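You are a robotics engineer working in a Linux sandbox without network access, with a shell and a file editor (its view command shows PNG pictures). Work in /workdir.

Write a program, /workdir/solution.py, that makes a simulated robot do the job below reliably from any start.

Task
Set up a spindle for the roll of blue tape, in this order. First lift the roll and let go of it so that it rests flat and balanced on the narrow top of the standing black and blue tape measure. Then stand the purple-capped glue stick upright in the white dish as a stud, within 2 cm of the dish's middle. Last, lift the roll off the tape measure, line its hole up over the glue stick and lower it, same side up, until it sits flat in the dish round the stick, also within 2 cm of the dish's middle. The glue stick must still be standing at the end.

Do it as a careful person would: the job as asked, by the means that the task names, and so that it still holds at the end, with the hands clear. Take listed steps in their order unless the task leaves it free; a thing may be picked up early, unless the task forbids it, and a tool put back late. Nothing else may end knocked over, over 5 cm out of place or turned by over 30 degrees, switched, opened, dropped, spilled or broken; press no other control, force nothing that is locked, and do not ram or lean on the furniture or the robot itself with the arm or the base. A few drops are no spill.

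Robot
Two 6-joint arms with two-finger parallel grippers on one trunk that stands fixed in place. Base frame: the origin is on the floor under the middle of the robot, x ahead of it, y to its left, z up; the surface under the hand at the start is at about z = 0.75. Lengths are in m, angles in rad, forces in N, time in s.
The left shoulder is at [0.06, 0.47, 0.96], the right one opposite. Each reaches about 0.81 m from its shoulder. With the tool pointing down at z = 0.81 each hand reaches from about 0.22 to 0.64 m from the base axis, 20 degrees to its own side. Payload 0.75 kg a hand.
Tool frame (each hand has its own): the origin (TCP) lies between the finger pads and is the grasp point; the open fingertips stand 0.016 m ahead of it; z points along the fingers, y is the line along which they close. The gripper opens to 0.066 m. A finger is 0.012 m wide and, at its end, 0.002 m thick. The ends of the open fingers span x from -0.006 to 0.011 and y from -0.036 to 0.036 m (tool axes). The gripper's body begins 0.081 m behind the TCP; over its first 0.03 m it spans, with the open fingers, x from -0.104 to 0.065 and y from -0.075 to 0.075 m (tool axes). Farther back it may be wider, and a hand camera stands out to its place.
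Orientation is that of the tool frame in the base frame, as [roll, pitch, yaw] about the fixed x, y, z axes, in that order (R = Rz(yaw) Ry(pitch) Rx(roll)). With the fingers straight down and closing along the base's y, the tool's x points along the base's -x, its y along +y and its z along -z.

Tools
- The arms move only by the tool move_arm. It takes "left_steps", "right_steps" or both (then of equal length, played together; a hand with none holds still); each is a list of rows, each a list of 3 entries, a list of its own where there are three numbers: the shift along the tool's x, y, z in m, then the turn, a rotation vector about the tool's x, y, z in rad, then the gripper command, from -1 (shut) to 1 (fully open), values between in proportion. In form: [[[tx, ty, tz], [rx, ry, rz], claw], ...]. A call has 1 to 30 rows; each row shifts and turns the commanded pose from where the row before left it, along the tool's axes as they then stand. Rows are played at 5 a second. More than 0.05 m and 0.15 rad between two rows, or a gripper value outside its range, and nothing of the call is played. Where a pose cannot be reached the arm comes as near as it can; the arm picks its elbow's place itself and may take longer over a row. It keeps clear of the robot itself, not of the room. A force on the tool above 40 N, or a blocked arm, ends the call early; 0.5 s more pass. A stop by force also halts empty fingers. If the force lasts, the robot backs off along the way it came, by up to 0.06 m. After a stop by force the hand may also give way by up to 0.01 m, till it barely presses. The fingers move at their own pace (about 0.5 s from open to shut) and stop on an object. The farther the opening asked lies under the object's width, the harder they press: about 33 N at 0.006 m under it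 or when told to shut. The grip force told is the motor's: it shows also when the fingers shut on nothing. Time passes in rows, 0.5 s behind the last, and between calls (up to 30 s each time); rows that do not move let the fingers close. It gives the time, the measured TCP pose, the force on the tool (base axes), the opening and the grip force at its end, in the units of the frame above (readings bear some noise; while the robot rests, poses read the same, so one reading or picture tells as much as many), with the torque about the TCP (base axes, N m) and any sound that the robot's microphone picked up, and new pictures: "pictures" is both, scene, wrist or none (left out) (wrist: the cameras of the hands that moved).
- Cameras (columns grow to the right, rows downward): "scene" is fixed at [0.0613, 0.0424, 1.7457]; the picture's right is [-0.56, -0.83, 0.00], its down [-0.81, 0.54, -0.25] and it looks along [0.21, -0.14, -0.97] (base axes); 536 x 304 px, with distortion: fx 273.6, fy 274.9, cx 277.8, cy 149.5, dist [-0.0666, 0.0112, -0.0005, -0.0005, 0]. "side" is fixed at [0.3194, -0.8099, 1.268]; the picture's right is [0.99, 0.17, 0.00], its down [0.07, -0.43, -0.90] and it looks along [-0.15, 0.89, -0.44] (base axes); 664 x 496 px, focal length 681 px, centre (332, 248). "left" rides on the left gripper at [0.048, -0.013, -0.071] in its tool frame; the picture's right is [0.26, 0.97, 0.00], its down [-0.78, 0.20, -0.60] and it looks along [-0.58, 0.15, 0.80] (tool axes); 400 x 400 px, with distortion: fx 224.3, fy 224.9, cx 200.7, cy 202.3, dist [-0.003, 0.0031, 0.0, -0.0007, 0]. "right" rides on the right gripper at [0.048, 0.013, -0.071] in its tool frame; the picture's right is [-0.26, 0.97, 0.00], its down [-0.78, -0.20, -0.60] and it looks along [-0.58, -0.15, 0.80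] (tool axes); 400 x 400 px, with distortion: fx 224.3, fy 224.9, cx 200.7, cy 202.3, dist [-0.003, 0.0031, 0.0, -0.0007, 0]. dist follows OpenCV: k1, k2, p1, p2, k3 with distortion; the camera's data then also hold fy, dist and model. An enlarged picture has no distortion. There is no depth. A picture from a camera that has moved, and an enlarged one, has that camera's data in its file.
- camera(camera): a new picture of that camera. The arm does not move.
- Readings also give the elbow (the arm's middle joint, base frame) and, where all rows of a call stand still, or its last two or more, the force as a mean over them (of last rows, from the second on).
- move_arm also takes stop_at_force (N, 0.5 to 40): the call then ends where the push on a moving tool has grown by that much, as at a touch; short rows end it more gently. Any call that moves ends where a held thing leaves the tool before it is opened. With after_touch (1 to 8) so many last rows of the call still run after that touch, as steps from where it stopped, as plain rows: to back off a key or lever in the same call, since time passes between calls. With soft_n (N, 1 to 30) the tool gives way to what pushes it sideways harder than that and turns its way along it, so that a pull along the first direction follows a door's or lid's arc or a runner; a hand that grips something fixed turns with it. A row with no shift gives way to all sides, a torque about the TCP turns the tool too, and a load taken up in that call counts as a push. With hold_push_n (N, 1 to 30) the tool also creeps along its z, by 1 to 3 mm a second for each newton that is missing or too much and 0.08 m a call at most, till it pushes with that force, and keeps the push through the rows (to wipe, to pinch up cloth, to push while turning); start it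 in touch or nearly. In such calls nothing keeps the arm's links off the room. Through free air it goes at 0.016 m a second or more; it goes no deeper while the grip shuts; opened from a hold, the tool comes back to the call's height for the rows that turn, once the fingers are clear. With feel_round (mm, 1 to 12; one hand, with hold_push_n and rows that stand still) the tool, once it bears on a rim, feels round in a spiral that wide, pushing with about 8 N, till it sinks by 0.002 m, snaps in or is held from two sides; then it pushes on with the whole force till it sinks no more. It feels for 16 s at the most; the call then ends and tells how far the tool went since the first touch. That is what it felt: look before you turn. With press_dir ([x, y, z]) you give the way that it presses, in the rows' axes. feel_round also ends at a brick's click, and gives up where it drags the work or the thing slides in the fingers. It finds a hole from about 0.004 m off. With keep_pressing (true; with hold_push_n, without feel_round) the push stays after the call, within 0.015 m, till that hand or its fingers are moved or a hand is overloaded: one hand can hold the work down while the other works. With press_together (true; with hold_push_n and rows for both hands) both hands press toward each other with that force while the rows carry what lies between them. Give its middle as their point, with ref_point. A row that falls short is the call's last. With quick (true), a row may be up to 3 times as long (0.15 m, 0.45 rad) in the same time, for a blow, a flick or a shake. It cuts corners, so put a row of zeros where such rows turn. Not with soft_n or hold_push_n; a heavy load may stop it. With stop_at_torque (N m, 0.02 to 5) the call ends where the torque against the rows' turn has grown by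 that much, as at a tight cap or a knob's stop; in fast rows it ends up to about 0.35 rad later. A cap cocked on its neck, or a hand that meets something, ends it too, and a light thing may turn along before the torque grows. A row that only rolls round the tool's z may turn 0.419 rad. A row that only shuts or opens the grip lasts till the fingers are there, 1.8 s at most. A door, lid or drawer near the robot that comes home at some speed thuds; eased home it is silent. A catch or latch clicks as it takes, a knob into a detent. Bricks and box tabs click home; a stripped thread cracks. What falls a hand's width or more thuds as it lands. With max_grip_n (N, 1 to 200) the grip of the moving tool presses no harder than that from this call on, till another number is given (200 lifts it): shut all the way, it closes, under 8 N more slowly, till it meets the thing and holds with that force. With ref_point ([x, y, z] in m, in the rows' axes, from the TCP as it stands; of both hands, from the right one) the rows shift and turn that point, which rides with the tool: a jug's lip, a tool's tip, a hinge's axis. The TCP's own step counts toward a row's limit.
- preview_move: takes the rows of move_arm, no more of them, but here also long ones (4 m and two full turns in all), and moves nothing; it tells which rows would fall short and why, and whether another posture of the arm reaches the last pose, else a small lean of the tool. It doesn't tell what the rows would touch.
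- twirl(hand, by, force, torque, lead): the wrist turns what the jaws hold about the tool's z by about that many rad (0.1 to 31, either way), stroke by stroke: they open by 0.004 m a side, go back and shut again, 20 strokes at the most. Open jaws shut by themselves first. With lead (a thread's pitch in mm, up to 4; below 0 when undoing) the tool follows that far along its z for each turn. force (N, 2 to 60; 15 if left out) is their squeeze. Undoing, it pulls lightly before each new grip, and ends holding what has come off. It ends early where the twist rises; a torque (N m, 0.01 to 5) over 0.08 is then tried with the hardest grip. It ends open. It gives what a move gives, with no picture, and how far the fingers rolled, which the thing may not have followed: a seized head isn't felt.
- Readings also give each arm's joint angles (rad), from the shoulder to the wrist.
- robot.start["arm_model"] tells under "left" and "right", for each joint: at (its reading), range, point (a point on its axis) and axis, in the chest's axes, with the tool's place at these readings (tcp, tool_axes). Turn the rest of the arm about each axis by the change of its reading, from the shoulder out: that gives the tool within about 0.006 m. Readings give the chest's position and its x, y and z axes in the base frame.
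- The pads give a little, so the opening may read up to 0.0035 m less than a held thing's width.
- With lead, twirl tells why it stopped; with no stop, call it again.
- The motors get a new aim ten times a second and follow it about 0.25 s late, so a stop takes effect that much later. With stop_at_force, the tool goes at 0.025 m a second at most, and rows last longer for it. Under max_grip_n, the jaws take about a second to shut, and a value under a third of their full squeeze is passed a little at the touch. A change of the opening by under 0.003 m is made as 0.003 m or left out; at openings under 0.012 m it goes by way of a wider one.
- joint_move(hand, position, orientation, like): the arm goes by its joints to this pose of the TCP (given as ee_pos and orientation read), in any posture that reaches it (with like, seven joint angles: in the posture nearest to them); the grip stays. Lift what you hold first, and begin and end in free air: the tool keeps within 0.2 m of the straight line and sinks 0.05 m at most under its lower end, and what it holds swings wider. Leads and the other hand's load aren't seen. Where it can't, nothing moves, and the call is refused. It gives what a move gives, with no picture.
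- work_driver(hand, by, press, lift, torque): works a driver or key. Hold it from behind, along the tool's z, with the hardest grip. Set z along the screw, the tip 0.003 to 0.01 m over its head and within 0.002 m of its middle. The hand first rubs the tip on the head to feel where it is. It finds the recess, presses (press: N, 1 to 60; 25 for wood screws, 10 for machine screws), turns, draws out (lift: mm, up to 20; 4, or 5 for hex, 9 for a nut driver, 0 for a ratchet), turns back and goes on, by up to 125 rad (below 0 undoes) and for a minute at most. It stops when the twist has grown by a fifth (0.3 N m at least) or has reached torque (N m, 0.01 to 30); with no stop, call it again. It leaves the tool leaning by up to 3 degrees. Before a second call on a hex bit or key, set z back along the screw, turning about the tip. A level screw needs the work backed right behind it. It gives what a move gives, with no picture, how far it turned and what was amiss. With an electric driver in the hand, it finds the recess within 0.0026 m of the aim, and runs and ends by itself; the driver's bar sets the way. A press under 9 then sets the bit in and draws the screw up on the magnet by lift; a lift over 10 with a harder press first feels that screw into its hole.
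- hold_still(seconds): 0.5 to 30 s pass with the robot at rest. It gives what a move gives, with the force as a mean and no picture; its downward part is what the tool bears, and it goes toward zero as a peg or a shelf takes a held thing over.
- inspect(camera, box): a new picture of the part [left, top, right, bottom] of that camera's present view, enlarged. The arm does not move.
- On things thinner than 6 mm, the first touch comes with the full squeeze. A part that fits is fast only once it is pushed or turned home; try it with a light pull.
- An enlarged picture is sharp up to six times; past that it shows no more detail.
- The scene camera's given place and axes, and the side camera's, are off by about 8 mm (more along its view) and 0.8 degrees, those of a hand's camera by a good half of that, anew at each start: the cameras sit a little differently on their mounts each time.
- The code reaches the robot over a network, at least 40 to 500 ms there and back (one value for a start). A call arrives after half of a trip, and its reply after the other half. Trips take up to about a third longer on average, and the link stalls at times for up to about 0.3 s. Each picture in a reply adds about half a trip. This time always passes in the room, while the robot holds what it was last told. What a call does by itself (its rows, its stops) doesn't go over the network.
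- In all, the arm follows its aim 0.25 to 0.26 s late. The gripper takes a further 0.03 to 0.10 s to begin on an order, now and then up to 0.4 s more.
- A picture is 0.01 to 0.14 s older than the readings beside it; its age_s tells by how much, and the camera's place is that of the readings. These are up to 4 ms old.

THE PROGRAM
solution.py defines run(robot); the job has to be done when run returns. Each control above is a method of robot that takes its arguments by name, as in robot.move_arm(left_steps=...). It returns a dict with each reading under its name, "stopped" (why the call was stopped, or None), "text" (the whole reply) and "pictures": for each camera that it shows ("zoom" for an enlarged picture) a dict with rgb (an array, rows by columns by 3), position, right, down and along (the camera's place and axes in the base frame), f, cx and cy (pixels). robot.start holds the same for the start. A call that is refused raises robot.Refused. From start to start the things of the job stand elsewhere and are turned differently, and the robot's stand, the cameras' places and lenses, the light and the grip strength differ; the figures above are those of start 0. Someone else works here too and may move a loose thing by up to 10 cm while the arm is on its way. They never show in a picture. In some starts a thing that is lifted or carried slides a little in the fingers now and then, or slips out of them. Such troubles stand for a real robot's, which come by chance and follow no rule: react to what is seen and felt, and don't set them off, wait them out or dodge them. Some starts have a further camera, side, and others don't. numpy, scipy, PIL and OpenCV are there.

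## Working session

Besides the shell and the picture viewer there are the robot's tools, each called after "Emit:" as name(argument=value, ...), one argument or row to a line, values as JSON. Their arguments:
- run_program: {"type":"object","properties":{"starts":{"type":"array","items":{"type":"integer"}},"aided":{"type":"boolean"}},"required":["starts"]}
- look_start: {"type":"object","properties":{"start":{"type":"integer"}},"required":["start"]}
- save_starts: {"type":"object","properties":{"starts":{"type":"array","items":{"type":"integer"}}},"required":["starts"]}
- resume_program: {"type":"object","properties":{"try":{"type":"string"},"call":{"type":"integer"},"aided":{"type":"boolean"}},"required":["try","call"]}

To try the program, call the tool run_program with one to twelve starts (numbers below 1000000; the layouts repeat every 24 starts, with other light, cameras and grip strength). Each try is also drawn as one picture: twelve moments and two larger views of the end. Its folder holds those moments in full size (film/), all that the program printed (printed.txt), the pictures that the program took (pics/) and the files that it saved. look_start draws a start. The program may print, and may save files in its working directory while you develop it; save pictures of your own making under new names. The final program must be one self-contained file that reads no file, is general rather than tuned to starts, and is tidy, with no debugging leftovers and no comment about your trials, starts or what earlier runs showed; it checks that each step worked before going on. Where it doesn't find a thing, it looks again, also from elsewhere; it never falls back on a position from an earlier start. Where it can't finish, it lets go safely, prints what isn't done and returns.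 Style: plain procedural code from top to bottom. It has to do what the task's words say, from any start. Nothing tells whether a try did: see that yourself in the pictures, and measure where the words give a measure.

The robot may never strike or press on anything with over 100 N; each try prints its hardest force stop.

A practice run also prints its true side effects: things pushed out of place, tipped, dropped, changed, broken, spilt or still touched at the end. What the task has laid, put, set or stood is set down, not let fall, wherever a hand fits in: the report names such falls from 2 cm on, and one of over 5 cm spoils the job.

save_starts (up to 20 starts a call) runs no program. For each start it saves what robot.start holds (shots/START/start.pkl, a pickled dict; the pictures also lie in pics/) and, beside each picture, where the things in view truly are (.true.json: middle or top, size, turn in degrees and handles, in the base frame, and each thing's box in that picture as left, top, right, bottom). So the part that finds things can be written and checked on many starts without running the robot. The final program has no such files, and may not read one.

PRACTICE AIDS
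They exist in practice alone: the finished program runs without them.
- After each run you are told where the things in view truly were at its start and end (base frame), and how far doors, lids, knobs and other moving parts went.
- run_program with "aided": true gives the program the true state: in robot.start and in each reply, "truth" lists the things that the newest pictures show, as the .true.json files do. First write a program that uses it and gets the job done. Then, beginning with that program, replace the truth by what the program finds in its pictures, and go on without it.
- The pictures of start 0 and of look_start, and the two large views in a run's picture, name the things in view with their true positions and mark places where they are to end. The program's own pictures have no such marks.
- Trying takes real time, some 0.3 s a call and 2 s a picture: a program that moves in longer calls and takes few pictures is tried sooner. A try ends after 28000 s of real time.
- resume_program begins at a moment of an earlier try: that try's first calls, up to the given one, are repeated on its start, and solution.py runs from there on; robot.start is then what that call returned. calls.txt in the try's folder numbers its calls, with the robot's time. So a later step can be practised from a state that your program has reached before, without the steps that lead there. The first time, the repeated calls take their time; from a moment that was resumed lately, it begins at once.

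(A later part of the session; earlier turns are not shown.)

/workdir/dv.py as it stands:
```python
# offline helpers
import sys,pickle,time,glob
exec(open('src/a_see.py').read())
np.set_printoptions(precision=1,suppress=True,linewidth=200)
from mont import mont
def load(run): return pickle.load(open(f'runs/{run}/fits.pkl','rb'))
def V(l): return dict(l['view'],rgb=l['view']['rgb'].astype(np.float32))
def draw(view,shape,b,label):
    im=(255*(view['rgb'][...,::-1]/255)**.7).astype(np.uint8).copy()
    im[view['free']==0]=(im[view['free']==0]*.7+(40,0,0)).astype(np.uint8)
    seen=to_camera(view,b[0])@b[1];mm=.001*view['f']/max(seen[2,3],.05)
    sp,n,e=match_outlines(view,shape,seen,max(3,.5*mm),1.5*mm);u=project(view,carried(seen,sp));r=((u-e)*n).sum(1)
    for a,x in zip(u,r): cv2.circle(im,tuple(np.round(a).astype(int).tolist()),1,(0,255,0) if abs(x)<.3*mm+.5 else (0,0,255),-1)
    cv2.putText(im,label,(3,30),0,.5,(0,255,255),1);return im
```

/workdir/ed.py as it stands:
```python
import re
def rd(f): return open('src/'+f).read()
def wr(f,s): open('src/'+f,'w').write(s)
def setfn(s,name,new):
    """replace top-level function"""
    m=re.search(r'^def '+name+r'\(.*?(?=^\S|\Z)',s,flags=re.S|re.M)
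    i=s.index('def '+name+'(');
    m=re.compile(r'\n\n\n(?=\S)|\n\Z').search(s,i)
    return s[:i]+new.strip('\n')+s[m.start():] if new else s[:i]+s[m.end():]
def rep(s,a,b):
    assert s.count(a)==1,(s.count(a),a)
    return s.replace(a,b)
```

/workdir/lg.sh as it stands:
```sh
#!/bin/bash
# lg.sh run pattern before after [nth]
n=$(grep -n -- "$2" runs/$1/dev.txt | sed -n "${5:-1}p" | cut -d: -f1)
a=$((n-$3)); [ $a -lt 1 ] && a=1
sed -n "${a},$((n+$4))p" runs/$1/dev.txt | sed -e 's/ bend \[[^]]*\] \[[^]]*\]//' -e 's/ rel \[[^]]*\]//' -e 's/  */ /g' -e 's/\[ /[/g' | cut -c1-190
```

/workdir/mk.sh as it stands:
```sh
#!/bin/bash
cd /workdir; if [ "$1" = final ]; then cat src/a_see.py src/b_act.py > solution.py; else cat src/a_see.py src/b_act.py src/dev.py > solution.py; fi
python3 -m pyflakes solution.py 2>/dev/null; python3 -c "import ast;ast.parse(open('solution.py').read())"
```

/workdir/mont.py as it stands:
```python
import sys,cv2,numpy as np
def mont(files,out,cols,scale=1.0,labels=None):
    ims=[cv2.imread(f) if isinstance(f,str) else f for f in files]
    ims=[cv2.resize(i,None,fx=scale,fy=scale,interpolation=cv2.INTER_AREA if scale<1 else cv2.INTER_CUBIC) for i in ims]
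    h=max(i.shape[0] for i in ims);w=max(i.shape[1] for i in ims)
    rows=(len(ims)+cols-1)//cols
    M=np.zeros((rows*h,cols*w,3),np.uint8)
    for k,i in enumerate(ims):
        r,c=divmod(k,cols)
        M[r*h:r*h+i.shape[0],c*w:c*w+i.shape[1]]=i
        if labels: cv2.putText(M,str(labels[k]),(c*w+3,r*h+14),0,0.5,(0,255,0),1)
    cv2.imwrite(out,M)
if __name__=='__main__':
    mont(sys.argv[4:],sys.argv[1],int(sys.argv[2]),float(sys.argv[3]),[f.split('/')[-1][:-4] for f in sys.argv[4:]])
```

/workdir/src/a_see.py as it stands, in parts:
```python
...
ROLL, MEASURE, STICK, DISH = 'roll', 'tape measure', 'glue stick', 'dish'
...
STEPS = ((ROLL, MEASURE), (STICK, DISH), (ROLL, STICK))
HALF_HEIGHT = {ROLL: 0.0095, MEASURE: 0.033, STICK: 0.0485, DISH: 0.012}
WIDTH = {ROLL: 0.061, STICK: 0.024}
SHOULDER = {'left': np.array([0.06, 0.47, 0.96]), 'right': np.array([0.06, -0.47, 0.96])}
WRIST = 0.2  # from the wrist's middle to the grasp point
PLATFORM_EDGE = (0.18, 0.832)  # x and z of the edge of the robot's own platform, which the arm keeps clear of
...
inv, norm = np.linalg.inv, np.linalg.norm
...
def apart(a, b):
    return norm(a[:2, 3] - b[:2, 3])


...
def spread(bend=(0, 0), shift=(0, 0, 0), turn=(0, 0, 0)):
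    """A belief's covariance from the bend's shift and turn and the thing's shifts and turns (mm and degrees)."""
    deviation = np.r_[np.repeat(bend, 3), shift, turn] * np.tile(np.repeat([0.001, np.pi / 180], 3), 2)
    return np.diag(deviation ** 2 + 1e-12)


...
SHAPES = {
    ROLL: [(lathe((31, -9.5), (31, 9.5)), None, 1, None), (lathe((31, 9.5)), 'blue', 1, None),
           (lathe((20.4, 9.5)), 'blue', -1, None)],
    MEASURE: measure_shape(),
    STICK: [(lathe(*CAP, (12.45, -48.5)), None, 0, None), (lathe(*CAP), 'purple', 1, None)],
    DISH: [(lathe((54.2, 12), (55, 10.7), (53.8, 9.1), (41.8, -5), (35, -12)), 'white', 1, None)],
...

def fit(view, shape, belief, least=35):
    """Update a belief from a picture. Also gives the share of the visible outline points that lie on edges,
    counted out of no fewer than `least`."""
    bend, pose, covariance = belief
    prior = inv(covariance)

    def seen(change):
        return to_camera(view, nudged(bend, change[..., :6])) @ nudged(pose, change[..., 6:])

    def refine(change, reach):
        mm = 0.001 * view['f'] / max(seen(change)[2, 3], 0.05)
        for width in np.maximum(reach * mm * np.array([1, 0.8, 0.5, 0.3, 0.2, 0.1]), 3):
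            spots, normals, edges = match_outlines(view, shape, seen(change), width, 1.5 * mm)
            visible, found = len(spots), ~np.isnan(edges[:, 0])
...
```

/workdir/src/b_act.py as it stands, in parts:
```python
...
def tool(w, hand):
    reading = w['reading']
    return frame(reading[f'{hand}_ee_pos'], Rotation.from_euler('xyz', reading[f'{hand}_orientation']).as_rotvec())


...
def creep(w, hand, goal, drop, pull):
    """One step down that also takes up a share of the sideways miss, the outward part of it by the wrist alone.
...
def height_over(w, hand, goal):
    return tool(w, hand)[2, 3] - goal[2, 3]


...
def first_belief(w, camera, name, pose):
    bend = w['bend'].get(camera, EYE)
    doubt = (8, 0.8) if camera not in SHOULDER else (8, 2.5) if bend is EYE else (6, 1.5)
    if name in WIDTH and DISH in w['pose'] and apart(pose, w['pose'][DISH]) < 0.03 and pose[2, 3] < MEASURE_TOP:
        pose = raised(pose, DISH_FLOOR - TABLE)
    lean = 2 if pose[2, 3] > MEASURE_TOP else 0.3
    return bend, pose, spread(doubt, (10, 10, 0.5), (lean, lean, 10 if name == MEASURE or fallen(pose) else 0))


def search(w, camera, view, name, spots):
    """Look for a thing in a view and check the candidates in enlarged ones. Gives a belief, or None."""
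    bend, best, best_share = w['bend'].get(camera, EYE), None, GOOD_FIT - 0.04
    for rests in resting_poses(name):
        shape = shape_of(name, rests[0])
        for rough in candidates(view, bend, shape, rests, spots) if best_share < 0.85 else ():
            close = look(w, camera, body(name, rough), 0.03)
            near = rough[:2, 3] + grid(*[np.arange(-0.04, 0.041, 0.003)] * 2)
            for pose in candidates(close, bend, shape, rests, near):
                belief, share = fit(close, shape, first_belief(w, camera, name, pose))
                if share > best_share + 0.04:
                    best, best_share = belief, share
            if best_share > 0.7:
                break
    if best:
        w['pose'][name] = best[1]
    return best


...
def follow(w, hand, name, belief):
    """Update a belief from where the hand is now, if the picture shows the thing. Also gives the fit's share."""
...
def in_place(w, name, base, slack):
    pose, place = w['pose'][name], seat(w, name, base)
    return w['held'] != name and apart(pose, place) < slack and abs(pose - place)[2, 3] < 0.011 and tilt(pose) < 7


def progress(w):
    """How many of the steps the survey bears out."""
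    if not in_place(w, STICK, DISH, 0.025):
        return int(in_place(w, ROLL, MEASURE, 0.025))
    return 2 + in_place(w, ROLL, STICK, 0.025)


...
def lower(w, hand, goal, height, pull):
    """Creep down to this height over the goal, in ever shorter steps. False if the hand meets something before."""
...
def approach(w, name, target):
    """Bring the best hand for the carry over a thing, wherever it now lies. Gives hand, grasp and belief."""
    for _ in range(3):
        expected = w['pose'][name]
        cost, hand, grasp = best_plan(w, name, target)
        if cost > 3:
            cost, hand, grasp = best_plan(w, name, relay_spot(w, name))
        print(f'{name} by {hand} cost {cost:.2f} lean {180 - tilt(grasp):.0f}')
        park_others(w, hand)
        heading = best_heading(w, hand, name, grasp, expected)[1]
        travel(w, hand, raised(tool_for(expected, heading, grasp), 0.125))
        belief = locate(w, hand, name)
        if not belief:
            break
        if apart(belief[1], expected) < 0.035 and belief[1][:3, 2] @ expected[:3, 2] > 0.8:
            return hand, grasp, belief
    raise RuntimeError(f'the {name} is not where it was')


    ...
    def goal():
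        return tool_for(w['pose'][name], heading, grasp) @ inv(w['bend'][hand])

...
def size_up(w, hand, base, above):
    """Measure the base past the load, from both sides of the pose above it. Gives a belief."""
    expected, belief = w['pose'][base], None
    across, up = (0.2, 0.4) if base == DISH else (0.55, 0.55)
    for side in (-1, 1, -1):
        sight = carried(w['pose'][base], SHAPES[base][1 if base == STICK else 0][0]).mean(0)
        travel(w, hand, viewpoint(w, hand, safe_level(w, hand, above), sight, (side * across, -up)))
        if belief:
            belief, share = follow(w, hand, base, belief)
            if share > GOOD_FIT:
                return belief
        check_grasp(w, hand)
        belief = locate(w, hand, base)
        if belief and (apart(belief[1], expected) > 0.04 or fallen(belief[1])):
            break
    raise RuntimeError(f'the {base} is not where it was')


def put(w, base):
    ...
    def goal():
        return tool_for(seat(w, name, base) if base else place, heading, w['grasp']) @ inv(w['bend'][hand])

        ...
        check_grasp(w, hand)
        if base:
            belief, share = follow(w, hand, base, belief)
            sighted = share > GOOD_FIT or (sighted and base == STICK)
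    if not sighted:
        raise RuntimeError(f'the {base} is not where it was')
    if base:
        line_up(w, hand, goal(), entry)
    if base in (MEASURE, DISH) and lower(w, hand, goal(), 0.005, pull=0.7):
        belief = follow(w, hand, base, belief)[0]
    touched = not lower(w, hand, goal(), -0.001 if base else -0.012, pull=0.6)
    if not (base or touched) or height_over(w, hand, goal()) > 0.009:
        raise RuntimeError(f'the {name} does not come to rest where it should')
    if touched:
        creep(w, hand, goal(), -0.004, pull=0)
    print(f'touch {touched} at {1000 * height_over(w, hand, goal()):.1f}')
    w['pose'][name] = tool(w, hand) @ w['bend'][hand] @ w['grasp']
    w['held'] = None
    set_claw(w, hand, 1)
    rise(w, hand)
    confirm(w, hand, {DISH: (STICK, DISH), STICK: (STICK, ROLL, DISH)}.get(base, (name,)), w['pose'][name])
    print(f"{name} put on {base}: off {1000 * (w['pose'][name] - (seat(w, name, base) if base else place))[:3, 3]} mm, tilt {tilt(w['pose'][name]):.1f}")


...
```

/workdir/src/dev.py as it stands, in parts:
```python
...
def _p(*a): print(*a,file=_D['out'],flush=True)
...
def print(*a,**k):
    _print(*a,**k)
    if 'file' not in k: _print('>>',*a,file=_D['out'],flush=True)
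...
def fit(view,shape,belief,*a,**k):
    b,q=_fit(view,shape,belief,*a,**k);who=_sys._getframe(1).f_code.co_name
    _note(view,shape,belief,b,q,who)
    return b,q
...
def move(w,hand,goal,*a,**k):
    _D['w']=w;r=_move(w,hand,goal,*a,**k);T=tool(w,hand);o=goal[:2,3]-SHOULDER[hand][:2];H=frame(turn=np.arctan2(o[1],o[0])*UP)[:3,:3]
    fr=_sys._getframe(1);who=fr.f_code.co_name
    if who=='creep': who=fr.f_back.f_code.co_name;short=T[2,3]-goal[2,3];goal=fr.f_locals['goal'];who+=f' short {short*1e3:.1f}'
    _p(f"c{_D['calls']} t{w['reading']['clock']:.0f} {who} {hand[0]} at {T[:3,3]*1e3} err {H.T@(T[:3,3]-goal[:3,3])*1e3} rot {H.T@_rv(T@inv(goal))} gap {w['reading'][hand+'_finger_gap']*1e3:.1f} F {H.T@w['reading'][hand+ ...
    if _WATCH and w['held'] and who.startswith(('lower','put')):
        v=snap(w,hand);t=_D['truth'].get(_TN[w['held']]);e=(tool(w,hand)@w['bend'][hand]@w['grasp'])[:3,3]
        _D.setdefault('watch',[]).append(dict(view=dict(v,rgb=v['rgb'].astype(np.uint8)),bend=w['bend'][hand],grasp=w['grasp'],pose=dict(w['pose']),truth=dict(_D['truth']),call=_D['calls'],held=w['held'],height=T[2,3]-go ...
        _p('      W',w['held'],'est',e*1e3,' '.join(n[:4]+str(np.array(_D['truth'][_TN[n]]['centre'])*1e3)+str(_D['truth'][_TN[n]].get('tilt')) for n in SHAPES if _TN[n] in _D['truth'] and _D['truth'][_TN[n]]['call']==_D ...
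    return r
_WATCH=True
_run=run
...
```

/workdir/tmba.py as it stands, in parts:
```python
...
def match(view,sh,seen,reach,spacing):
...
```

```bash
cd /workdir && python3 - <<'E'
exec(open('ed.py').read())
a=rd('a_see.py')
a=rep(a,'''def fit(view, shape, belief, least=35):
    """Update a belief from a picture. Also gives the share of the visible outline points that lie on edges,
    counted out of no fewer than `least`."""
    bend, pose, covariance = belief
    prior = inv(covariance)
''','''def fit(view, shape, belief, least=35, anywhere=False):
    """Update a belief from a picture; with `anywhere`, its place on the table is a mere first guess. Also gives
    the share of the visible outline points that lie on edges, counted out of no fewer than `least`."""
    bend, pose, covariance = belief
    prior = inv(covariance + spread(shift=(100 * anywhere, 100 * anywhere, 0)))
''')
a=rep(a,"MEASURE: 0.033, STICK: 0.0485, DISH: 0.012}","MEASURE: 0.0347, STICK: 0.0485, DISH: 0.0107}")
a=rep(a,"WRIST = 0.2 ","STICK_ROOM = 0.071  # how far behind the grasp point the stick may reach before it meets the gripper\nWRIST = 0.2 ")
wr('a_see.py',a)
s=rd('b_act.py')
s=rep(s,"first_belief(w, camera, name, pose))\n","first_belief(w, camera, name, pose), anywhere=True)\n")
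s=rep(s,'''    if base in (MEASURE, DISH) and lower(w, hand, goal(), 0.005, pull=0.7):
        belief = follow(w, hand, base, belief)[0]
    touched = not lower(w, hand, goal(), -0.001 if base else -0.012, pull=0.6)
    if not (base or touched) or height_over(w, hand, goal()) > 0.009:
        raise RuntimeError(f'the {name} does not come to rest where it should')
    if touched:
        creep(w, hand, goal(), -0.004, pull=0)
''','''    if base == MEASURE and lower(w, hand, goal(), 0.006, pull=0.7):
        belief = follow(w, hand, base, belief)[0]
    last = 0.001 if base else -0.012
    if base == STICK:
        last = max(last, 2 * HALF_HEIGHT[STICK] - HALF_HEIGHT[ROLL] - STICK_ROOM - w['grasp'][2, 3])
    touched = not lower(w, hand, goal(), last, pull=0.6)
    if not (base or touched) or height_over(w, hand, goal()) > 0.011:
        raise RuntimeError(f'the {name} does not come to rest where it should')
    if touched:
        creep(w, hand, goal(), -0.004, pull=0)
    for _ in range(6):
        if base == MEASURE and apart(goal(), tool(w, hand)) > 0.0007:
            creep(w, hand, goal(), 0, pull=0.7)
''')
wr('b_act.py',s)
d=rd('dev.py')
d=rep(d,"who.startswith(('lower','put'))","who.startswith(('lower','put')) and T[2,3]-goal[2,3]<.004")
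wr('dev.py',d)
E
./mk.sh
```

```text
(no output)
```

Emit:
run_program(
  starts=[16,17,18,19,20,21,23,14],
  aided=true,
)

```text
start 16: the program ran to its end; ended at 294 s after 333 calls; force stops 0; side effects: none; picture: runs/022_start16/film.png
truly, at the start (base frame, m): insulating tape middle [0.351, 0.13, 0.759], turned 96.0 degrees; tape measure middle [0.45, 0.144, 0.783], turned 173.0 degrees; glue stick middle [0.462, -0.123, 0.798], turned -177.0 degrees; trinket dish middle [0.458, -0.039, 0.762], turned -3.0 degrees; shad lure middle [0.634, 0.181, 0.757], turned -99.0 degrees; scale hook middle [0.531, -0.033, 0.757], turned to -0.1 degrees (shut -100.0, open 100.0); battery lid middle [0.6, -0.035, 0.778], turned to -0.0 degrees (shut 0.0, open 120.0); small link pack middle [0.667, 0.115, 0.754], turned -77.0 degrees; scale power button middle [0.648, -0.018, 0.78], slid to -0.0 (shut 0.0, open 0.002); link pack lid middle [0.703, 0.121, 0.76], turned to -0.0 degrees (shut 0.0, open 170.0); scale zero button middle [0.648, -0.035, 0.78], slid to -0.0 (shut 0.0, open 0.002); scale unit button middle [0.648, -0.053, 0.78], slid to -0.0 (shut 0.0, open 0.002); perch lure middle [0.721, 0.266, 0.757], turned -81.0 degrees; fish scale middle [0.655, -0.035, 0.764], turned -91.0 degrees; earphone lead middle [0.692, 0.376, 0.751]
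truly, at the end (base frame, m): insulating tape middle [0.459, -0.038, 0.767], turned 47.0 degrees; tape measure middle [0.45, 0.144, 0.783], turned 173.0 degrees; glue stick middle [0.459, -0.037, 0.806], turned -179.0 degrees; trinket dish middle [0.458, -0.039, 0.762], turned -3.0 degrees; spool of fishing line middle [0.427, -0.41, 0.76], turned -90.0 degrees; laptop charger middle [0.275, 0.79, 0.8], turned -90.0 degrees; charging cord middle [0.61, 0.515, 0.755]
truly, parts that move: scale hook turns from -100 (shut) to 100 (open) degrees: -0.1 at the start, -0.1 to -0.1 on the way, -0.1 at the end; battery lid turns from 0 (shut) to 120 (open) degrees: -0 at the start, -0 to -0 on the way, -0 at the end; scale power button slides from 0 (shut) to 2 (open) mm: -0 at the start, -0 to -0 on the way, -0 at the end; link pack lid turns from 0 (shut) to 170 (open) degrees: -0 at the start, -0 to -0 on the way, -0 at the end; scale zero button slides from 0 (shut) to 2 (open) mm: -0 at the start, -0 to -0 on the way, -0 at the end; scale unit button slides from 0 (shut) to 2 (open) mm: -0 at the start, -0 to -0 on the way, -0 at the end; link pack catch turns from 0 (shut) to 30 (open) degrees: -0 at the start, -0 to -0 on the way, -0 at the end; scale ring turns from -100 (shut) to 100 (open) degrees: 15.1 at the start, 15.1 to 15.1 on the way, 15.1 at the end
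roll by left cost 0.37 lean 0
touch False at 0.6
roll put on tape measure: off [ 0.2 -0.2 -0.2] mm, tilt 0.2
glue stick by right cost 0.93 lean 20
touch False at 0.1
glue stick put on dish: off [-0.5  0.4 -0.6] mm, tilt 0.9
roll by left cost 1.60 lean 25
touch False at 6.3
roll put on glue stick: off [-0.7  0.5  1.2] mm, tilt 1.4
The spindle is set up.
calls 333 fits 110 cpu 8

start 17: the program ran to its end; ended at 271 s after 316 calls; force stops 0; side effects: none; picture: runs/022_start17/film.png
truly, at the start (base frame, m): insulating tape middle [0.392, 0.302, 0.759], turned -89.0 degrees; tape measure middle [0.251, 0.345, 0.783], turned 146.0 degrees; glue stick middle [0.317, -0.047, 0.798], turned -19.0 degrees; trinket dish middle [0.373, 0.09, 0.762], turned 75.0 degrees; scale hook middle [0.531, 0.017, 0.757], turned to -0.1 degrees (shut -100.0, open 100.0); battery lid middle [0.6, 0.016, 0.778], turned to -0.0 degrees (shut 0.0, open 120.0); spool of fishing line middle [0.365, -0.26, 0.76], turned -90.0 degrees; scale unit button middle [0.648, -0.002, 0.78], slid to -0.0 (shut 0.0, open 0.002); scale zero button middle [0.648, 0.015, 0.78], slid to -0.0 (shut 0.0, open 0.002); scale power button middle [0.649, 0.033, 0.78], slid to -0.0 (shut 0.0, open 0.002); fish scale middle [0.655, 0.015, 0.764], turned -91.0 degrees; charging cord middle [0.61, 0.565, 0.755]; lamp shade middle [0.764, 0.499, 0.999], turned to -0.0 degrees (shut -35.0, open 50.0); shad lure middle [0.634, 0.231, 0.757], turned -99.0 degrees; earphone lead middle [0.692, 0.426, 0.751]; earbud middle [0.685, 0.537, 0.756], turned 125.0 degrees
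truly, at the end (base frame, m): insulating tape middle [0.375, 0.087, 0.767], turned -114.0 degrees; tape measure middle [0.251, 0.346, 0.783], turned 146.0 degrees; glue stick middle [0.375, 0.087, 0.806], turned -6.0 degrees; trinket dish middle [0.373, 0.09, 0.762], turned 75.0 degrees; spool of fishing line middle [0.365, -0.26, 0.76], turned -90.0 degrees; laptop charger middle [0.275, 0.84, 0.8], turned -90.0 degrees; charging cord middle [0.61, 0.565, 0.755]
truly, parts that move: scale hook turns from -100 (shut) to 100 (open) degrees: -0.1 at the start, -0.1 to -0.1 on the way, -0.1 at the end; battery lid turns from 0 (shut) to 120 (open) degrees: -0 at the start, -0 to -0 on the way, -0 at the end; scale unit button slides from 0 (shut) to 2 (open) mm: -0 at the start, -0 to -0 on the way, -0 at the end; scale zero button slides from 0 (shut) to 2 (open) mm: -0 at the start, -0 to -0 on the way, -0 at the end; scale power button slides from 0 (shut) to 2 (open) mm: -0 at the start, -0 to -0 on the way, -0 at the end; lamp shade turns from -35 (shut) to 50 (open) degrees: -0 at the start, -0 to -0 on the way, -0 at the end; link pack lid turns from 0 (shut) to 170 (open) degrees: -0 at the start, -0 to -0 on the way, -0 at the end; scale ring turns from -100 (shut) to 100 (open) degrees: 15.1 at the start, 15.1 to 15.1 on the way, 15.1 at the end
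roll by left cost 0.00 lean 0
touch False at 1.4
roll put on tape measure: off [-0.9 -0.1  0. ] mm, tilt 0.6
glue stick by left cost 0.52 lean 15
touch False at 0.8
glue stick put on dish: off [ 1.7 -2.1 -0.1] mm, tilt 1.1
roll by left cost 0.00 lean 0
touch False at 6.5
roll put on glue stick: off [-1.  -0.7  0.8] mm, tilt 0.6
The spindle is set up.
calls 316 fits 114 cpu 9

start 18: the program ran to its end; ended at 417 s after 414 calls; force stops 0; side effects: none; picture: runs/022_start18/film.png
truly, at the start (base frame, m): insulating tape middle [0.48, 0.064, 0.759], turned -102.0 degrees; tape measure middle [0.457, 0.22, 0.783], turned -115.0 degrees; glue stick middle [0.45, -0.307, 0.798], turned 69.0 degrees; trinket dish middle [0.391, -0.13, 0.762], turned 88.0 degrees; scale hook middle [0.581, -0.083, 0.757], turned to -0.1 degrees (shut -100.0, open 100.0); treble hook middle [0.65, 0.146, 0.757], turned 170.0 degrees; battery lid middle [0.65, -0.085, 0.778], turned to -0.0 degrees (shut 0.0, open 120.0); spool of fishing line middle [0.501, -0.46, 0.76], turned -90.0 degrees; shad lure middle [0.684, 0.131, 0.757], turned -99.0 degrees; scale power button middle [0.698, -0.068, 0.78], slid to -0.0 (shut 0.0, open 0.002); scale zero button middle [0.698, -0.085, 0.78], slid to -0.0 (shut 0.0, open 0.002); scale unit button middle [0.698, -0.103, 0.78], slid to -0.0 (shut 0.0, open 0.002); small link pack middle [0.717, 0.065, 0.754], turned -77.0 degrees
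truly, at the end (base frame, m): insulating tape middle [0.39, -0.129, 0.767], turned -131.0 degrees; tape measure middle [0.457, 0.22, 0.783], turned -115.0 degrees; glue stick middle [0.39, -0.129, 0.806], turned 93.0 degrees; trinket dish middle [0.391, -0.13, 0.762], turned 88.0 degrees; spool of fishing line middle [0.501, -0.46, 0.76], turned -90.0 degrees
truly, parts that move: scale hook turns from -100 (shut) to 100 (open) degrees: -0.1 at the start, -0.1 to -0.1 on the way, -0.1 at the end; battery lid turns from 0 (shut) to 120 (open) degrees: -0 at the start, -0 to -0 on the way, -0 at the end; scale power button slides from 0 (shut) to 2 (open) mm: -0 at the start, -0 to -0 on the way, -0 at the end; scale zero button slides from 0 (shut) to 2 (open) mm: -0 at the start, -0 to -0 on the way, -0 at the end; scale unit button slides from 0 (shut) to 2 (open) mm: -0 at the start, -0 to -0 on the way, -0 at the end; link pack lid turns from 0 (shut) to 170 (open) degrees: -0 at the start, -0 to -0 on the way, -0 at the end; load stem slides from -1 (shut) to 6 (open) mm: -0 at the start, -0 to -0 on the way, -0 at the end; battery lid catch turns from 0 (shut) to 30 (open) degrees: -0 at the start, -0 to -0 on the way, -0 at the end
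roll by left cost 0.63 lean 15
touch False at 0.8
roll put on tape measure: off [-3.4 -0.7 -0.1] mm, tilt 2.3
glue stick by right cost 0.00 lean 0
touch False at 1.3
glue stick put on dish: off [-0.7  0.   1.1] mm, tilt 1.2
roll by left cost 0.17 lean 5
touch True at 1.3
roll put on None: off [ 0.9 -1.4  2.1] mm, tilt 0.2
roll by right cost 0.17 lean 5
touch False at 6.6
roll put on glue stick: off [-0.6 -0.2  0.5] mm, tilt 0.1
The spindle is set up.
calls 414 fits 136 cpu 10

start 19: the program ran to its end; ended at 423 s after 414 calls; force stops 0; side effects: none; picture: runs/022_start19/film.png
truly, at the start (base frame, m): insulating tape middle [0.408, -0.034, 0.759], turned -6.0 degrees; tape measure middle [0.301, 0.317, 0.783], turned -72.0 degrees; glue stick middle [0.28, -0.206, 0.798], turned 88.0 degrees; trinket dish middle [0.416, -0.227, 0.762], turned -35.0 degrees; scale hook middle [0.531, 0.017, 0.757], turned to -0.1 degrees (shut -100.0, open 100.0); battery lid catch middle [0.586, 0.001, 0.778], turned to -0.0 degrees (shut 0.0, open 30.0); spool of fishing line middle [0.365, -0.417, 0.76], turned -90.0 degrees; battery lid middle [0.6, 0.015, 0.778], turned to -0.0 degrees (shut 0.0, open 120.0); scale power button middle [0.649, 0.032, 0.78], slid to -0.0 (shut 0.0, open 0.002); scale zero button middle [0.648, 0.015, 0.78], slid to -0.0 (shut 0.0, open 0.002); scale unit button middle [0.648, -0.003, 0.78], slid to -0.0 (shut 0.0, open 0.002); fish scale middle [0.655, 0.015, 0.764], turned -91.0 degrees; treble hook middle [0.6, 0.246, 0.757], turned 170.0 degrees; shad lure middle [0.634, 0.231, 0.757], turned -99.0 degrees; small link pack middle [0.667, 0.165, 0.754], turned -77.0 degrees; link pack lid middle [0.703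, 0.171, 0.76], turned to -0.0 degrees (shut 0.0, open 170.0)
truly, at the end (base frame, m): insulating tape middle [0.415, -0.225, 0.767], turned -49.0 degrees; tape measure middle [0.301, 0.317, 0.783], turned -72.0 degrees; glue stick middle [0.415, -0.226, 0.806], turned 67.0 degrees; trinket dish middle [0.416, -0.227, 0.762], turned -35.0 degrees; spool of fishing line middle [0.365, -0.417, 0.76], turned -90.0 degrees; charging cord middle [0.61, 0.565, 0.755]
truly, parts that move: scale hook turns from -100 (shut) to 100 (open) degrees: -0.1 at the start, -0.1 to -0.1 on the way, -0.1 at the end; battery lid catch turns from 0 (shut) to 30 (open) degrees: -0 at the start, -0 to -0 on the way, -0 at the end; battery lid turns from 0 (shut) to 120 (open) degrees: -0 at the start, -0 to -0 on the way, -0 at the end; scale power button slides from 0 (shut) to 2 (open) mm: -0 at the start, -0 to -0 on the way, -0 at the end; scale zero button slides from 0 (shut) to 2 (open) mm: -0 at the start, -0 to -0 on the way, -0 at the end; scale unit button slides from 0 (shut) to 2 (open) mm: -0 at the start, -0 to -0 on the way, -0 at the end; link pack lid turns from 0 (shut) to 170 (open) degrees: -0 at the start, -0 to -0 on the way, -0 at the end; scale ring turns from -100 (shut) to 100 (open) degrees: 15.1 at the start, 15.1 to 15.1 on the way, 15.1 at the end
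roll by left cost 1.32 lean 20
touch False at 1.3
roll put on tape measure: off [-0.6  0.6  0.4] mm, tilt 1.4
glue stick by right cost 0.00 lean 0
touch False at 1.2
glue stick put on dish: off [-1.5  0.3  0.8] mm, tilt 0.8
roll by left cost 0.17 lean 5
touch True at -1.9
roll put on None: off [ 0.2 -1.4 -0.9] mm, tilt 0.3
roll by right cost 0.00 lean 0
touch False at 7.3
roll put on glue stick: off [-0.8  0.8  1.9] mm, tilt 0.3
The spindle is set up.
calls 414 fits 135 cpu 11

start 20: the program ran to its end; ended at 282 s after 322 calls; force stops 0; side effects: none; picture: runs/022_start20/film.png
truly, at the start (base frame, m): insulating tape middle [0.337, 0.263, 0.759], turned 156.0 degrees; tape measure middle [0.441, 0.218, 0.783], turned 166.0 degrees; glue stick middle [0.307, -0.167, 0.798], turned -116.0 degrees; trinket dish middle [0.328, 0.094, 0.762], turned -62.0 degrees; scale hook middle [0.531, 0.017, 0.757], turned to -0.1 degrees (shut -100.0, open 100.0); battery lid middle [0.6, 0.015, 0.778], turned to -0.0 degrees (shut 0.0, open 120.0); shad lure middle [0.634, 0.231, 0.757], turned -99.0 degrees
truly, at the end (base frame, m): insulating tape middle [0.33, 0.096, 0.767], turned 141.0 degrees; tape measure middle [0.441, 0.218, 0.783], turned 166.0 degrees; glue stick middle [0.331, 0.096, 0.806], turned -89.0 degrees; trinket dish middle [0.328, 0.094, 0.762], turned -62.0 degrees; spool of fishing line middle [0.394, -0.36, 0.76], turned -90.0 degrees; charging cord middle [0.61, 0.565, 0.755]
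truly, parts that move: scale hook turns from -100 (shut) to 100 (open) degrees: -0.1 at the start, -0.1 to -0.1 on the way, -0.1 at the end; battery lid turns from 0 (shut) to 120 (open) degrees: -0 at the start, -0 to -0 on the way, -0 at the end; link pack lid turns from 0 (shut) to 170 (open) degrees: -0 at the start, -0 to -0 on the way, -0 at the end; scale power button slides from 0 (shut) to 2 (open) mm: -0 at the start, -0 to -0 on the way, -0 at the end; scale zero button slides from 0 (shut) to 2 (open) mm: -0 at the start, -0 to -0 on the way, -0 at the end; scale unit button slides from 0 (shut) to 2 (open) mm: -0 at the start, -0 to -0 on the way, -0 at the end; scale ring turns from -100 (shut) to 100 (open) degrees: 15.1 at the start, 15.1 to 15.1 on the way, 15.1 at the end; load stem slides from -1 (shut) to 6 (open) mm: -0 at the start, -0 to -0 on the way, -0 at the end
roll by left cost 0.00 lean 0
touch False at 1.0
roll put on tape measure: off [-0.8  1.7  0.2] mm, tilt 1.3
glue stick by right cost 1.14 lean 25
touch False at 1.3
glue stick put on dish: off [2.3 1.3 0.8] mm, tilt 1.2
roll by left cost 0.00 lean 0
touch False at 4.3
roll put on glue stick: off [-0.2 -0.1  1.5] mm, tilt 0.2
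The spindle is set up.
calls 322 fits 126 cpu 10

start 21: the program ran to its end; ended at 747 s after 840 calls; force stops 0; side effects: none; picture: runs/022_start21/film.png
truly, at the start (base frame, m): insulating tape middle [0.492, -0.021, 0.759], turned 18.0 degrees; tape measure middle [0.36, 0.113, 0.783], turned 176.0 degrees; glue stick middle [0.483, -0.317, 0.798], turned 92.0 degrees; trinket dish middle [0.371, -0.149, 0.762], turned -175.0 degrees; spool of fishing line middle [0.415, -0.47, 0.76], turned -90.0 degrees; scale hook middle [0.581, -0.033, 0.757], turned to -0.1 degrees (shut -100.0, open 100.0); scale ring middle [0.607, -0.034, 0.764], turned to 15.1 degrees (shut -100.0, open 100.0); load stem middle [0.618, -0.034, 0.764], slid to -0.0 (shut -0.001, open 0.006)
truly, at the end (base frame, m): insulating tape middle [0.358, 0.115, 0.826], turned 25.0 degrees; tape measure middle [0.36, 0.113, 0.783], turned 176.0 degrees; glue stick middle [0.309, -0.014, 0.798], turned 138.0 degrees; trinket dish middle [0.371, -0.149, 0.762], turned -175.0 degrees; spool of fishing line middle [0.415, -0.47, 0.76], turned -90.0 degrees
truly, parts that move: scale hook turns from -100 (shut) to 100 (open) degrees: -0.1 at the start, -0.1 to -0.1 on the way, -0.1 at the end; scale ring turns from -100 (shut) to 100 (open) degrees: 15.1 at the start, 15.1 to 15.1 on the way, 15.1 at the end; load stem slides from -1 (shut) to 6 (open) mm: -0 at the start, -0 to -0 on the way, -0 at the end; battery lid turns from 0 (shut) to 120 (open) degrees: -0 at the start, -0 to -0 on the way, -0 at the end; scale power button slides from 0 (shut) to 2 (open) mm: -0 at the start, -0 to -0 on the way, -0 at the end; scale zero button slides from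 0 (shut) to 2 (open) mm: -0 at the start, -0 to -0 on the way, -0 at the end; scale unit button slides from 0 (shut) to 2 (open) mm: -0 at the start, -0 to -0 on the way, -0 at the end; link pack lid turns from 0 (shut) to 170 (open) degrees: -0 at the start, -0 to -0 on the way, -0 at the end
roll by left cost 1.94 lean 25
touch False at 0.8
roll put on tape measure: off [-0.4  0.4  0.3] mm, tilt 0.9
glue stick by right cost 0.00 lean 0
touch False at -0.2
glue stick put on dish: off [-1.5 -0.5 -0.8] mm, tilt 1.0
DEMOTED 2 1
glue stick by right cost 0.03 lean 0
touch False at 1.0
glue stick put on dish: off [-0.4  0.2 -0.2] mm, tilt 1.3
DEMOTED 2 1
glue stick by right cost 0.03 lean 0
touch False at 0.7
glue stick put on dish: off [-1.1 -1.6  0. ] mm, tilt 1.3
DEMOTED 2 1
glue stick by right cost 0.03 lean 0
touch True at 1.6
glue stick put on dish: off [-1.8  1.1 -0.1] mm, tilt 1.6
DEMOTED 2 1
glue stick by right cost 0.03 lean 0
touch False at 0.9
glue stick put on dish: off [-0.1  0.3 -0.4] mm, tilt 1.3
DEMOTED 2 1
glue stick by right cost 0.00 lean 0
Setback: the dish is not where it was.
touch False at 1.0
glue stick put on dish: off [ 0.3  0.3 -0.5] mm, tilt 1.4
DEMOTED 2 1
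glue stick by right cost 0.03 lean 0
Setback: the dish is not where it was.
Setback: the dish is not where it was.
Setback: the dish is not where it was.
Setback: the dish is not where it was.
touch True at 2.3
glue stick put on None: off [-0.3  0.7  2.4] mm, tilt 2.2
Not done: putting the glue stick on the dish.
Not done: putting the roll on the glue stick.
calls 840 fits 308 cpu 21

start 23: the program ran to its end; ended at 367 s after 322 calls; force stops 0; side effects: none; picture: runs/022_start23/film.png
truly, at the start (base frame, m): insulating tape middle [0.342, 0.193, 0.759], turned -148.0 degrees; tape measure middle [0.246, 0.283, 0.783], turned 4.0 degrees; glue stick middle [0.304, -0.28, 0.798], turned 171.0 degrees; trinket dish middle [0.31, -0.072, 0.762], turned -116.0 degrees; scale hook middle [0.531, -0.033, 0.757], turned to -0.1 degrees (shut -100.0, open 100.0); battery lid middle [0.6, -0.035, 0.778], turned to -0.0 degrees (shut 0.0, open 120.0); spool of fishing line middle [0.365, -0.379, 0.76], turned -90.0 degrees; scale unit button middle [0.648, -0.053, 0.78], slid to -0.0 (shut 0.0, open 0.002); scale zero button middle [0.648, -0.035, 0.78], slid to -0.0 (shut 0.0, open 0.002); shad lure middle [0.634, 0.181, 0.757], turned -99.0 degrees; scale power button middle [0.648, -0.018, 0.78], slid to -0.0 (shut 0.0, open 0.002); fish scale middle [0.655, -0.035, 0.764], turned -91.0 degrees
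truly, at the end (base frame, m): insulating tape middle [0.307, -0.074, 0.767], turned -164.0 degrees; tape measure middle [0.246, 0.282, 0.783], turned 4.0 degrees; glue stick middle [0.308, -0.073, 0.806], turned -173.0 degrees; trinket dish middle [0.31, -0.072, 0.762], turned -116.0 degrees; spool of fishing line middle [0.365, -0.379, 0.76], turned -90.0 degrees; laptop charger middle [0.275, 0.79, 0.8], turned -90.0 degrees; charging cord middle [0.61, 0.515, 0.755]
truly, parts that move: scale hook turns from -100 (shut) to 100 (open) degrees: -0.1 at the start, -0.1 to -0.1 on the way, -0.1 at the end; battery lid turns from 0 (shut) to 120 (open) degrees: -0 at the start, -0 to -0 on the way, -0 at the end; scale unit button slides from 0 (shut) to 2 (open) mm: -0 at the start, -0 to -0 on the way, -0 at the end; scale zero button slides from 0 (shut) to 2 (open) mm: -0 at the start, -0 to -0 on the way, -0 at the end; scale power button slides from 0 (shut) to 2 (open) mm: -0 at the start, -0 to -0 on the way, -0 at the end; link pack lid turns from 0 (shut) to 170 (open) degrees: -0 at the start, -0 to -0 on the way, -0 at the end; scale ring turns from -100 (shut) to 100 (open) degrees: 15.1 at the start, 15.1 to 15.1 on the way, 15.1 at the end; battery lid catch turns from 0 (shut) to 30 (open) degrees: -0 at the start, -0 to -0 on the way, -0 at the end
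roll by left cost 0.00 lean 0
touch False at 0.3
roll put on tape measure: off [-0.7 -0.6  0.5] mm, tilt 0.6
glue stick by right cost 0.00 lean 0
touch False at 1.6
glue stick put on dish: off [-2.1 -1.7  0.5] mm, tilt 0.7
roll by left cost 1.28 lean 15
touch False at 5.6
roll put on glue stick: off [-1.1 -0.   1.1] mm, tilt 0.4
The spindle is set up.
calls 322 fits 116 cpu 9

start 14: the program ran to its end; ended at 1178 s after 1118 calls; force stops 0; side effects: none; picture: runs/022_start14/film.png
truly, at the start (base frame, m): insulating tape middle [0.311, 0.009, 0.759], turned 74.0 degrees; tape measure middle [0.433, 0.076, 0.783], turned -65.0 degrees; glue stick middle [0.425, -0.353, 0.798], turned -145.0 degrees; trinket dish middle [0.299, -0.238, 0.762], turned -50.0 degrees; scale hook middle [0.531, -0.033, 0.757], turned to -0.1 degrees (shut -100.0, open 100.0); spool of fishing line middle [0.365, -0.541, 0.76], turned -90.0 degrees; battery lid middle [0.6, -0.034, 0.778], turned to -0.0 degrees (shut 0.0, open 120.0); scale power button middle [0.649, -0.017, 0.78], slid to -0.0 (shut 0.0, open 0.002); scale zero button middle [0.648, -0.035, 0.78], slid to -0.0 (shut 0.0, open 0.002); scale unit button middle [0.648, -0.052, 0.78], slid to -0.0 (shut 0.0, open 0.002); fish scale middle [0.655, -0.035, 0.764], turned -91.0 degrees; shad lure middle [0.634, 0.181, 0.757], turned -99.0 degrees; small link pack middle [0.667, 0.116, 0.754], turned -77.0 degrees; link pack lid middle [0.703, 0.121, 0.76], turned to -0.0 degrees (shut 0.0, open 170.0)
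truly, at the end (base frame, m): insulating tape middle [0.433, 0.075, 0.826], turned 90.0 degrees; tape measure middle [0.433, 0.076, 0.783], turned -65.0 degrees; glue stick middle [0.3, -0.236, 0.806], turned 152.0 degrees; trinket dish middle [0.299, -0.238, 0.762], turned -50.0 degrees; spool of fishing line middle [0.365, -0.541, 0.76], turned -90.0 degrees; charging cord middle [0.61, 0.515, 0.755]
truly, parts that move: scale hook turns from -100 (shut) to 100 (open) degrees: -0.1 at the start, -0.1 to -0.1 on the way, -0.1 at the end; battery lid turns from 0 (shut) to 120 (open) degrees: -0 at the start, -0 to -0 on the way, -0 at the end; scale power button slides from 0 (shut) to 2 (open) mm: -0 at the start, -0 to -0 on the way, -0 at the end; scale zero button slides from 0 (shut) to 2 (open) mm: -0 at the start, -0 to -0 on the way, -0 at the end; scale unit button slides from 0 (shut) to 2 (open) mm: -0 at the start, -0 to -0 on the way, -0 at the end; link pack lid turns from 0 (shut) to 170 (open) degrees: -0 at the start, -0 to -0 on the way, -0 at the end; battery lid catch turns from 0 (shut) to 30 (open) degrees: -0 at the start, -0 to -0 on the way, -0 at the end; load stem slides from -1 (shut) to 6 (open) mm: -0 at the start, -0 to -0 on the way, -0 at the end
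roll by left cost 0.35 lean 10
touch False at 0.4
roll put on tape measure: off [-1.1 -0.6  0.1] mm, tilt 0.4
glue stick by right cost 0.00 lean 0
touch False at 0.6
glue stick put on dish: off [-1.1 -0.6  0.8] mm, tilt 0.5
DEMOTED 2 1
glue stick by right cost 0.00 lean 0
touch False at 1.3
glue stick put on dish: off [-0.6 -0.1  0.7] mm, tilt 0.6
DEMOTED 2 1
glue stick by right cost 0.00 lean 0
touch False at 0.7
glue stick put on dish: off [-2.  -0.6  0.8] mm, tilt 0.8
DEMOTED 2 1
glue stick by right cost 0.00 lean 0
touch False at 0.7
glue stick put on dish: off [-2.1 -0.2  0.7] mm, tilt 0.9
DEMOTED 2 1
glue stick by right cost 0.00 lean 0
touch False at 1.0
glue stick put on dish: off [1.2 0.3 0.5] mm, tilt 0.7
DEMOTED 2 1
glue stick by right cost 0.00 lean 0
touch False at 0.9
glue stick put on dish: off [-1.4 -2.   1. ] mm, tilt 1.1
DEMOTED 2 1
glue stick by right cost 0.00 lean 0
touch False at 1.0
glue stick put on dish: off [-2.3 -1.6  0.8] mm, tilt 1.0
DEMOTED 2 1
glue stick by right cost 0.00 lean 0
touch False at 0.7
glue stick put on dish: off [-0.8 -0.8  0.5] mm, tilt 0.8
DEMOTED 2 1
glue stick by right cost 0.00 lean 0
touch False at 0.7
glue stick put on dish: off [-0.2  0.5  0.7] mm, tilt 0.8
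DEMOTED 2 1
glue stick by right cost 0.00 lean 0
touch False at 0.9
glue stick put on dish: off [-3.  -1.1  0.8] mm, tilt 1.0
DEMOTED 2 1
glue stick by right cost 0.00 lean 0
touch False at 1.1
glue stick put on dish: off [0.  1.  0.7] mm, tilt 0.8
Not done: putting the roll on the glue stick.
calls 1118 fits 391 cpu 28
```

```bash
cd /workdir && for r in 022_start14 022_start21; do grep -B12 -m1 DEMOTED runs/$r/dev.txt | grep "search \(dish\|glue\)" | sed -e 's/ rel \[[^]]*\]//' -e 's/  */ /g' | cut -c1-190; done; python3 - <<'E'
exec(open('dv.py').read())
ims=[]
for run in ('022_start14','022_start21'):
    L=load(run)
    k=[l['k'] for l in L if l['who']=='confirm' and l['name']==DISH][0]
    for l in [l for l in L[k+1:k+8] if l['name']==DISH][:1]+[l for l in L[k+1:k+8] if l['name']==STICK][:1]:
        f=f'v/r{len(ims)}.png';cv2.imwrite(f,draw(V(l),SHAPES[l['name']],l['post'],f"{run} {l['k']} {l['share']:.2f}"));ims.append(f)
import subprocess;subprocess.run(['python3','mont.py','v/a.png','2','1.2']+ims)
E
```

```text
 fit64 c212 search dish q=0.88 pose [ 322. -262.9 760.7] tilt 0.0 d [ 0.7 -2.6 17.8] bend [ -0. -2.4 -11.3] [0.8 0. 0. ] T[212] [ 299. -238. 762.] tilt 0 yaw -50.0
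 fit65 c212 search dish q=0.88 pose [ 322. -262.4 760.7] tilt 0.0 d [ 14.7 -22.5 22.3] bend [ -0.1 -2.3 -11.4] [ 0.8 -0. 0. ] T[212] [ 299. -238. 762.] tilt 0 yaw -50.0
 fit66 c212 search dish q=0.88 pose [ 321.2 -262.9 760.7] tilt 0.0 d [-10.4 -28.2 23.5] bend [ 0.1 -2.2 -11.3] [0.8 0. 0. ] T[212] [ 299. -238. 762.] tilt 0 yaw -50.0
 fit67 c213 search glue stick q=0.85 pose [ 302.7 -244.8 806. ] tilt 0.0 d [0.6 2.5 1.1] bend [-0. -0.6 -2.4] [-0.2 -0. 0. ] T[213] [ 299. -238. 806.] tilt 0 yaw -128.0
 fit68 c213 search glue stick q=0.85 pose [ 303. -245.3 806. ] tilt 0.0 d [-6.7 16.5 -1.9] bend [ 0. -0.7 -2.5] [-0.1 0. 0. ] T[213] [ 299. -238. 806.] tilt 0 yaw -128.0
 fit69 c213 search glue stick q=0.88 pose [ 303.7 -246.7 798.5] tilt 0.0 d [ 10.8 -15.7 4.5] bend [-0.1 -0.3 -1.8] [-0.1 0. 0. ] T[213] [ 299. -238. 806.] tilt 0 yaw -128.0
 fit70 c214 search glue stick q=0.22 pose [ 308.6 -245.6 769.5] tilt 90.0 d [-5.4 9.2 -0.8] bend [ 0. -0.2 -0.7] [ 0.1 0. -0. ] T[214] [ 299. -238. 806.] tilt 0 yaw -128.0
 fit71 c214 search glue stick q=0.11 pose [ 300.8 -271. 769.5] tilt 90.0 d [ 0.3 2.2 -0.2] bend [-0. -0. -0.1] [ 0. -0. 0.] T[214] [ 299. -238. 806.] tilt 0 yaw -128.0
 fit72 c214 search glue stick q=0.10 pose [ 326.4 -263.7 769.5] tilt 90.0 d [ 1.9 -0.6 2. ] bend [-0. -0.3 -1.2] [ 0.1 0. -0. ] T[214] [ 299. -238. 806.] tilt 0 yaw -128.0
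 fit70 c209 search dish q=0.93 pose [ 346.6 -163. 760.6] tilt 0.1 d [-3.1 3.1 24.4] bend [ 0.1 -6.3 -15.3] [ 1.2 -0.5 0.2] T[209] [ 371. -149. 762.] tilt 0 yaw -175.0
 fit71 c209 search dish q=0.93 pose [ 346.7 -162.8 760.6] tilt 0.1 d [-10. -9.2 29.6] bend [ 0.1 -6.2 -15.4] [ 1.2 -0.5 0.2] T[209] [ 371. -149. 762.] tilt 0 yaw -175.0
 fit72 c209 search dish q=0.93 pose [ 346.6 -163.4 760.6] tilt 0.1 d [18.5 12.7 20.4] bend [ -0.1 -6.3 -15.2] [ 1.2 -0.6 0.2] T[209] [ 371. -149. 762.] tilt 0 yaw -175.0
 fit73 c210 search glue stick q=0.74 pose [ 365.7 -143.5 806. ] tilt 0.0 d [-0.9 1.9 3.5] bend [ 0. -1.7 -3.9] [-0.1 -0. 0. ] T[210] [ 370. -150. 806.] tilt 0 yaw 118.0
 fit74 c210 search glue stick q=0.93 pose [ 364.7 -144.6 798.5] tilt 0.0 d [ -7.1 -15.6 9.7] bend [ 0. -1.3 -3.3] [-0.1 -0. 0. ] T[210] [ 370. -150. 806.] tilt 0 yaw 118.0
 fit75 c210 search glue stick q=0.68 pose [ 365.6 -144. 806. ] tilt 0.0 d [ 7.4 17.9 -3.5] bend [-0. -1.6 -3.5] [-0. -0. 0.] T[210] [ 370. -150. 806.] tilt 0 yaw 118.0
```

```bash
cd /workdir && python3 - <<'E'
exec(open('ed.py').read())
s=rd('b_act.py')
s=rep(s,"doubt = (8, 0.8) if camera","doubt = (8, 0) if camera")
s=rep(s,"apart(pose, w['pose'][DISH]) < 0.03 and","apart(pose, w['pose'][DISH]) < 0.045 and")
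s=rep(s,'''    if not in_place(w, STICK, DISH, 0.025):
        return int(in_place(w, ROLL, MEASURE, 0.025))
    return 2 + in_place(w, ROLL, STICK, 0.025)''','''    if not in_place(w, STICK, DISH, 0.04):
        return int(in_place(w, ROLL, MEASURE, 0.04))
    return 2 + in_place(w, ROLL, STICK, 0.04)''')
wr('b_act.py',s)
d=rd('dev.py')
d=rep(d,"_WATCH=True","_WATCH=False")
wr('dev.py',d)
E
./mk.sh; ls *.py shots | head -80 | tr '\n' ' '; ./lg.sh 022_start21 "dish is not where it was" 6 0 | cut -c1-170
```

```text
an2.py an3.py an4.py an5.py dv.py e1.py ed.py exp1.py exp2.py exp3.py exp4.py explib.py kin.py mont.py reach.py refit.py seatstat.py sf_dish.py sf_fing.py sf_roll.py sf_stick.py sf_tm.py shapefit.py show.py slides.py solution.py t1.py t2.py t3.py t4.py t5.py t6.py t7.py t8.py tab.py tmba.py tmbias.py tmviews.py up.py vis0.py  shots: 0 1 10 11 12 13 14 15 16 17 18 19 2 20 21 22 23 24 25 26 27 28 29 3 30 31 32 33 34 35 36 37 38 39 4 5 6 7  fit213 c650 check_grasp glue stick q=0.97 pose [1.5 0.2 7.1] tilt 179.5 d [0. -0.1 0.1] T[650] [373. -150. 924.] tilt 1 yaw 124.0
c651 t578 travel r at [315.6 -141.3 935. ] err [3.2 0.8 4.1] rot [-0.1 -0.5 -0.2] gap 23.4 F [16.8 -0.9 -0.4]
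 fit214 c652 check_grasp glue stick q=0.98 pose [1.6 0.1 7.2] tilt 179.7 d [0. -0.1 0.1] T[652] [313. -145. 927.] tilt 0 yaw 124.0
 fit215 c654 search dish q=0.73 pose [376.6 -136.3 760.7] tilt 0.0 d [-1.1 -1.6 4.1] T[654] [371. -149. 762.] tilt 0 yaw -175.0
 fit216 c654 search dish q=0.60 pose [377.1 -139.7 760.7] tilt 0.0 d [-13.4 6.2 4.2] T[654] [371. -149. 762.] tilt 0 yaw -175.0
 fit217 c654 search dish q=0.58 pose [377.1 -139.5 760.7] tilt 0.0 d [35.2 14. 4.2] T[654] [371. -149. 762.] tilt 0 yaw -175.0
>> Setback: the dish is not where it was.
```

```bash
cd /workdir && python3 - <<'E'
exec(open('ed.py').read())
s=rd('b_act.py')
s=rep(s,"apart(belief[1], expected) > 0.04 or","apart(belief[1], expected) > 0.06 or")
s=rep(s,"    print(f'touch {touched} at {1000 * height_over(w, hand, goal()):.1f}')\n","    _p(f'>> touch {touched} at {1000 * height_over(w, hand, goal()):.1f}')\n")
s=rep(s,"        print(f'{name} by {hand}","        _p(f'>> {name} by {hand}")
s=rep(s,'    print(f"{name} put on','    _p(f">> {name} put on')
wr('b_act.py',s)
E
./mk.sh; cat > sumup.py <<'E'
import sys,glob,re
for f in sorted(glob.glob(sys.argv[1]+'/dev.txt')):
    t=open(f).read();o=[]
    for l in t.split('\n'):
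        if 'left the tool' in l: o.append('SLIP')
        if not l.startswith('>>'): continue
        if m:=re.match(r'>> (\w).* by (\w)\w+ cost (\S+) lean (\d+)',l): o.append(f'| {m[1]}{m[2].upper()}{m[4]}')
        elif m:=re.match(r'>> touch (\w)\w+ at (\S+)',l): o.append(m[1]+m[2])
        elif m:=re.match(r'>> .* put on (\w).*off \[(.*)\] mm, tilt (\S+)',l):
            v=[float(x) for x in m[2].split()];o.append(f'{m[1]}:{(v[0]**2+v[1]**2)**.5:.1f}mm/{m[3]}')
        elif 'spindle' not in l: o.append('['+l[3:].replace('Setback: ','')+']')
    print(f.split('/')[1],' '.join(o))
E
```

```text
(no output)
```

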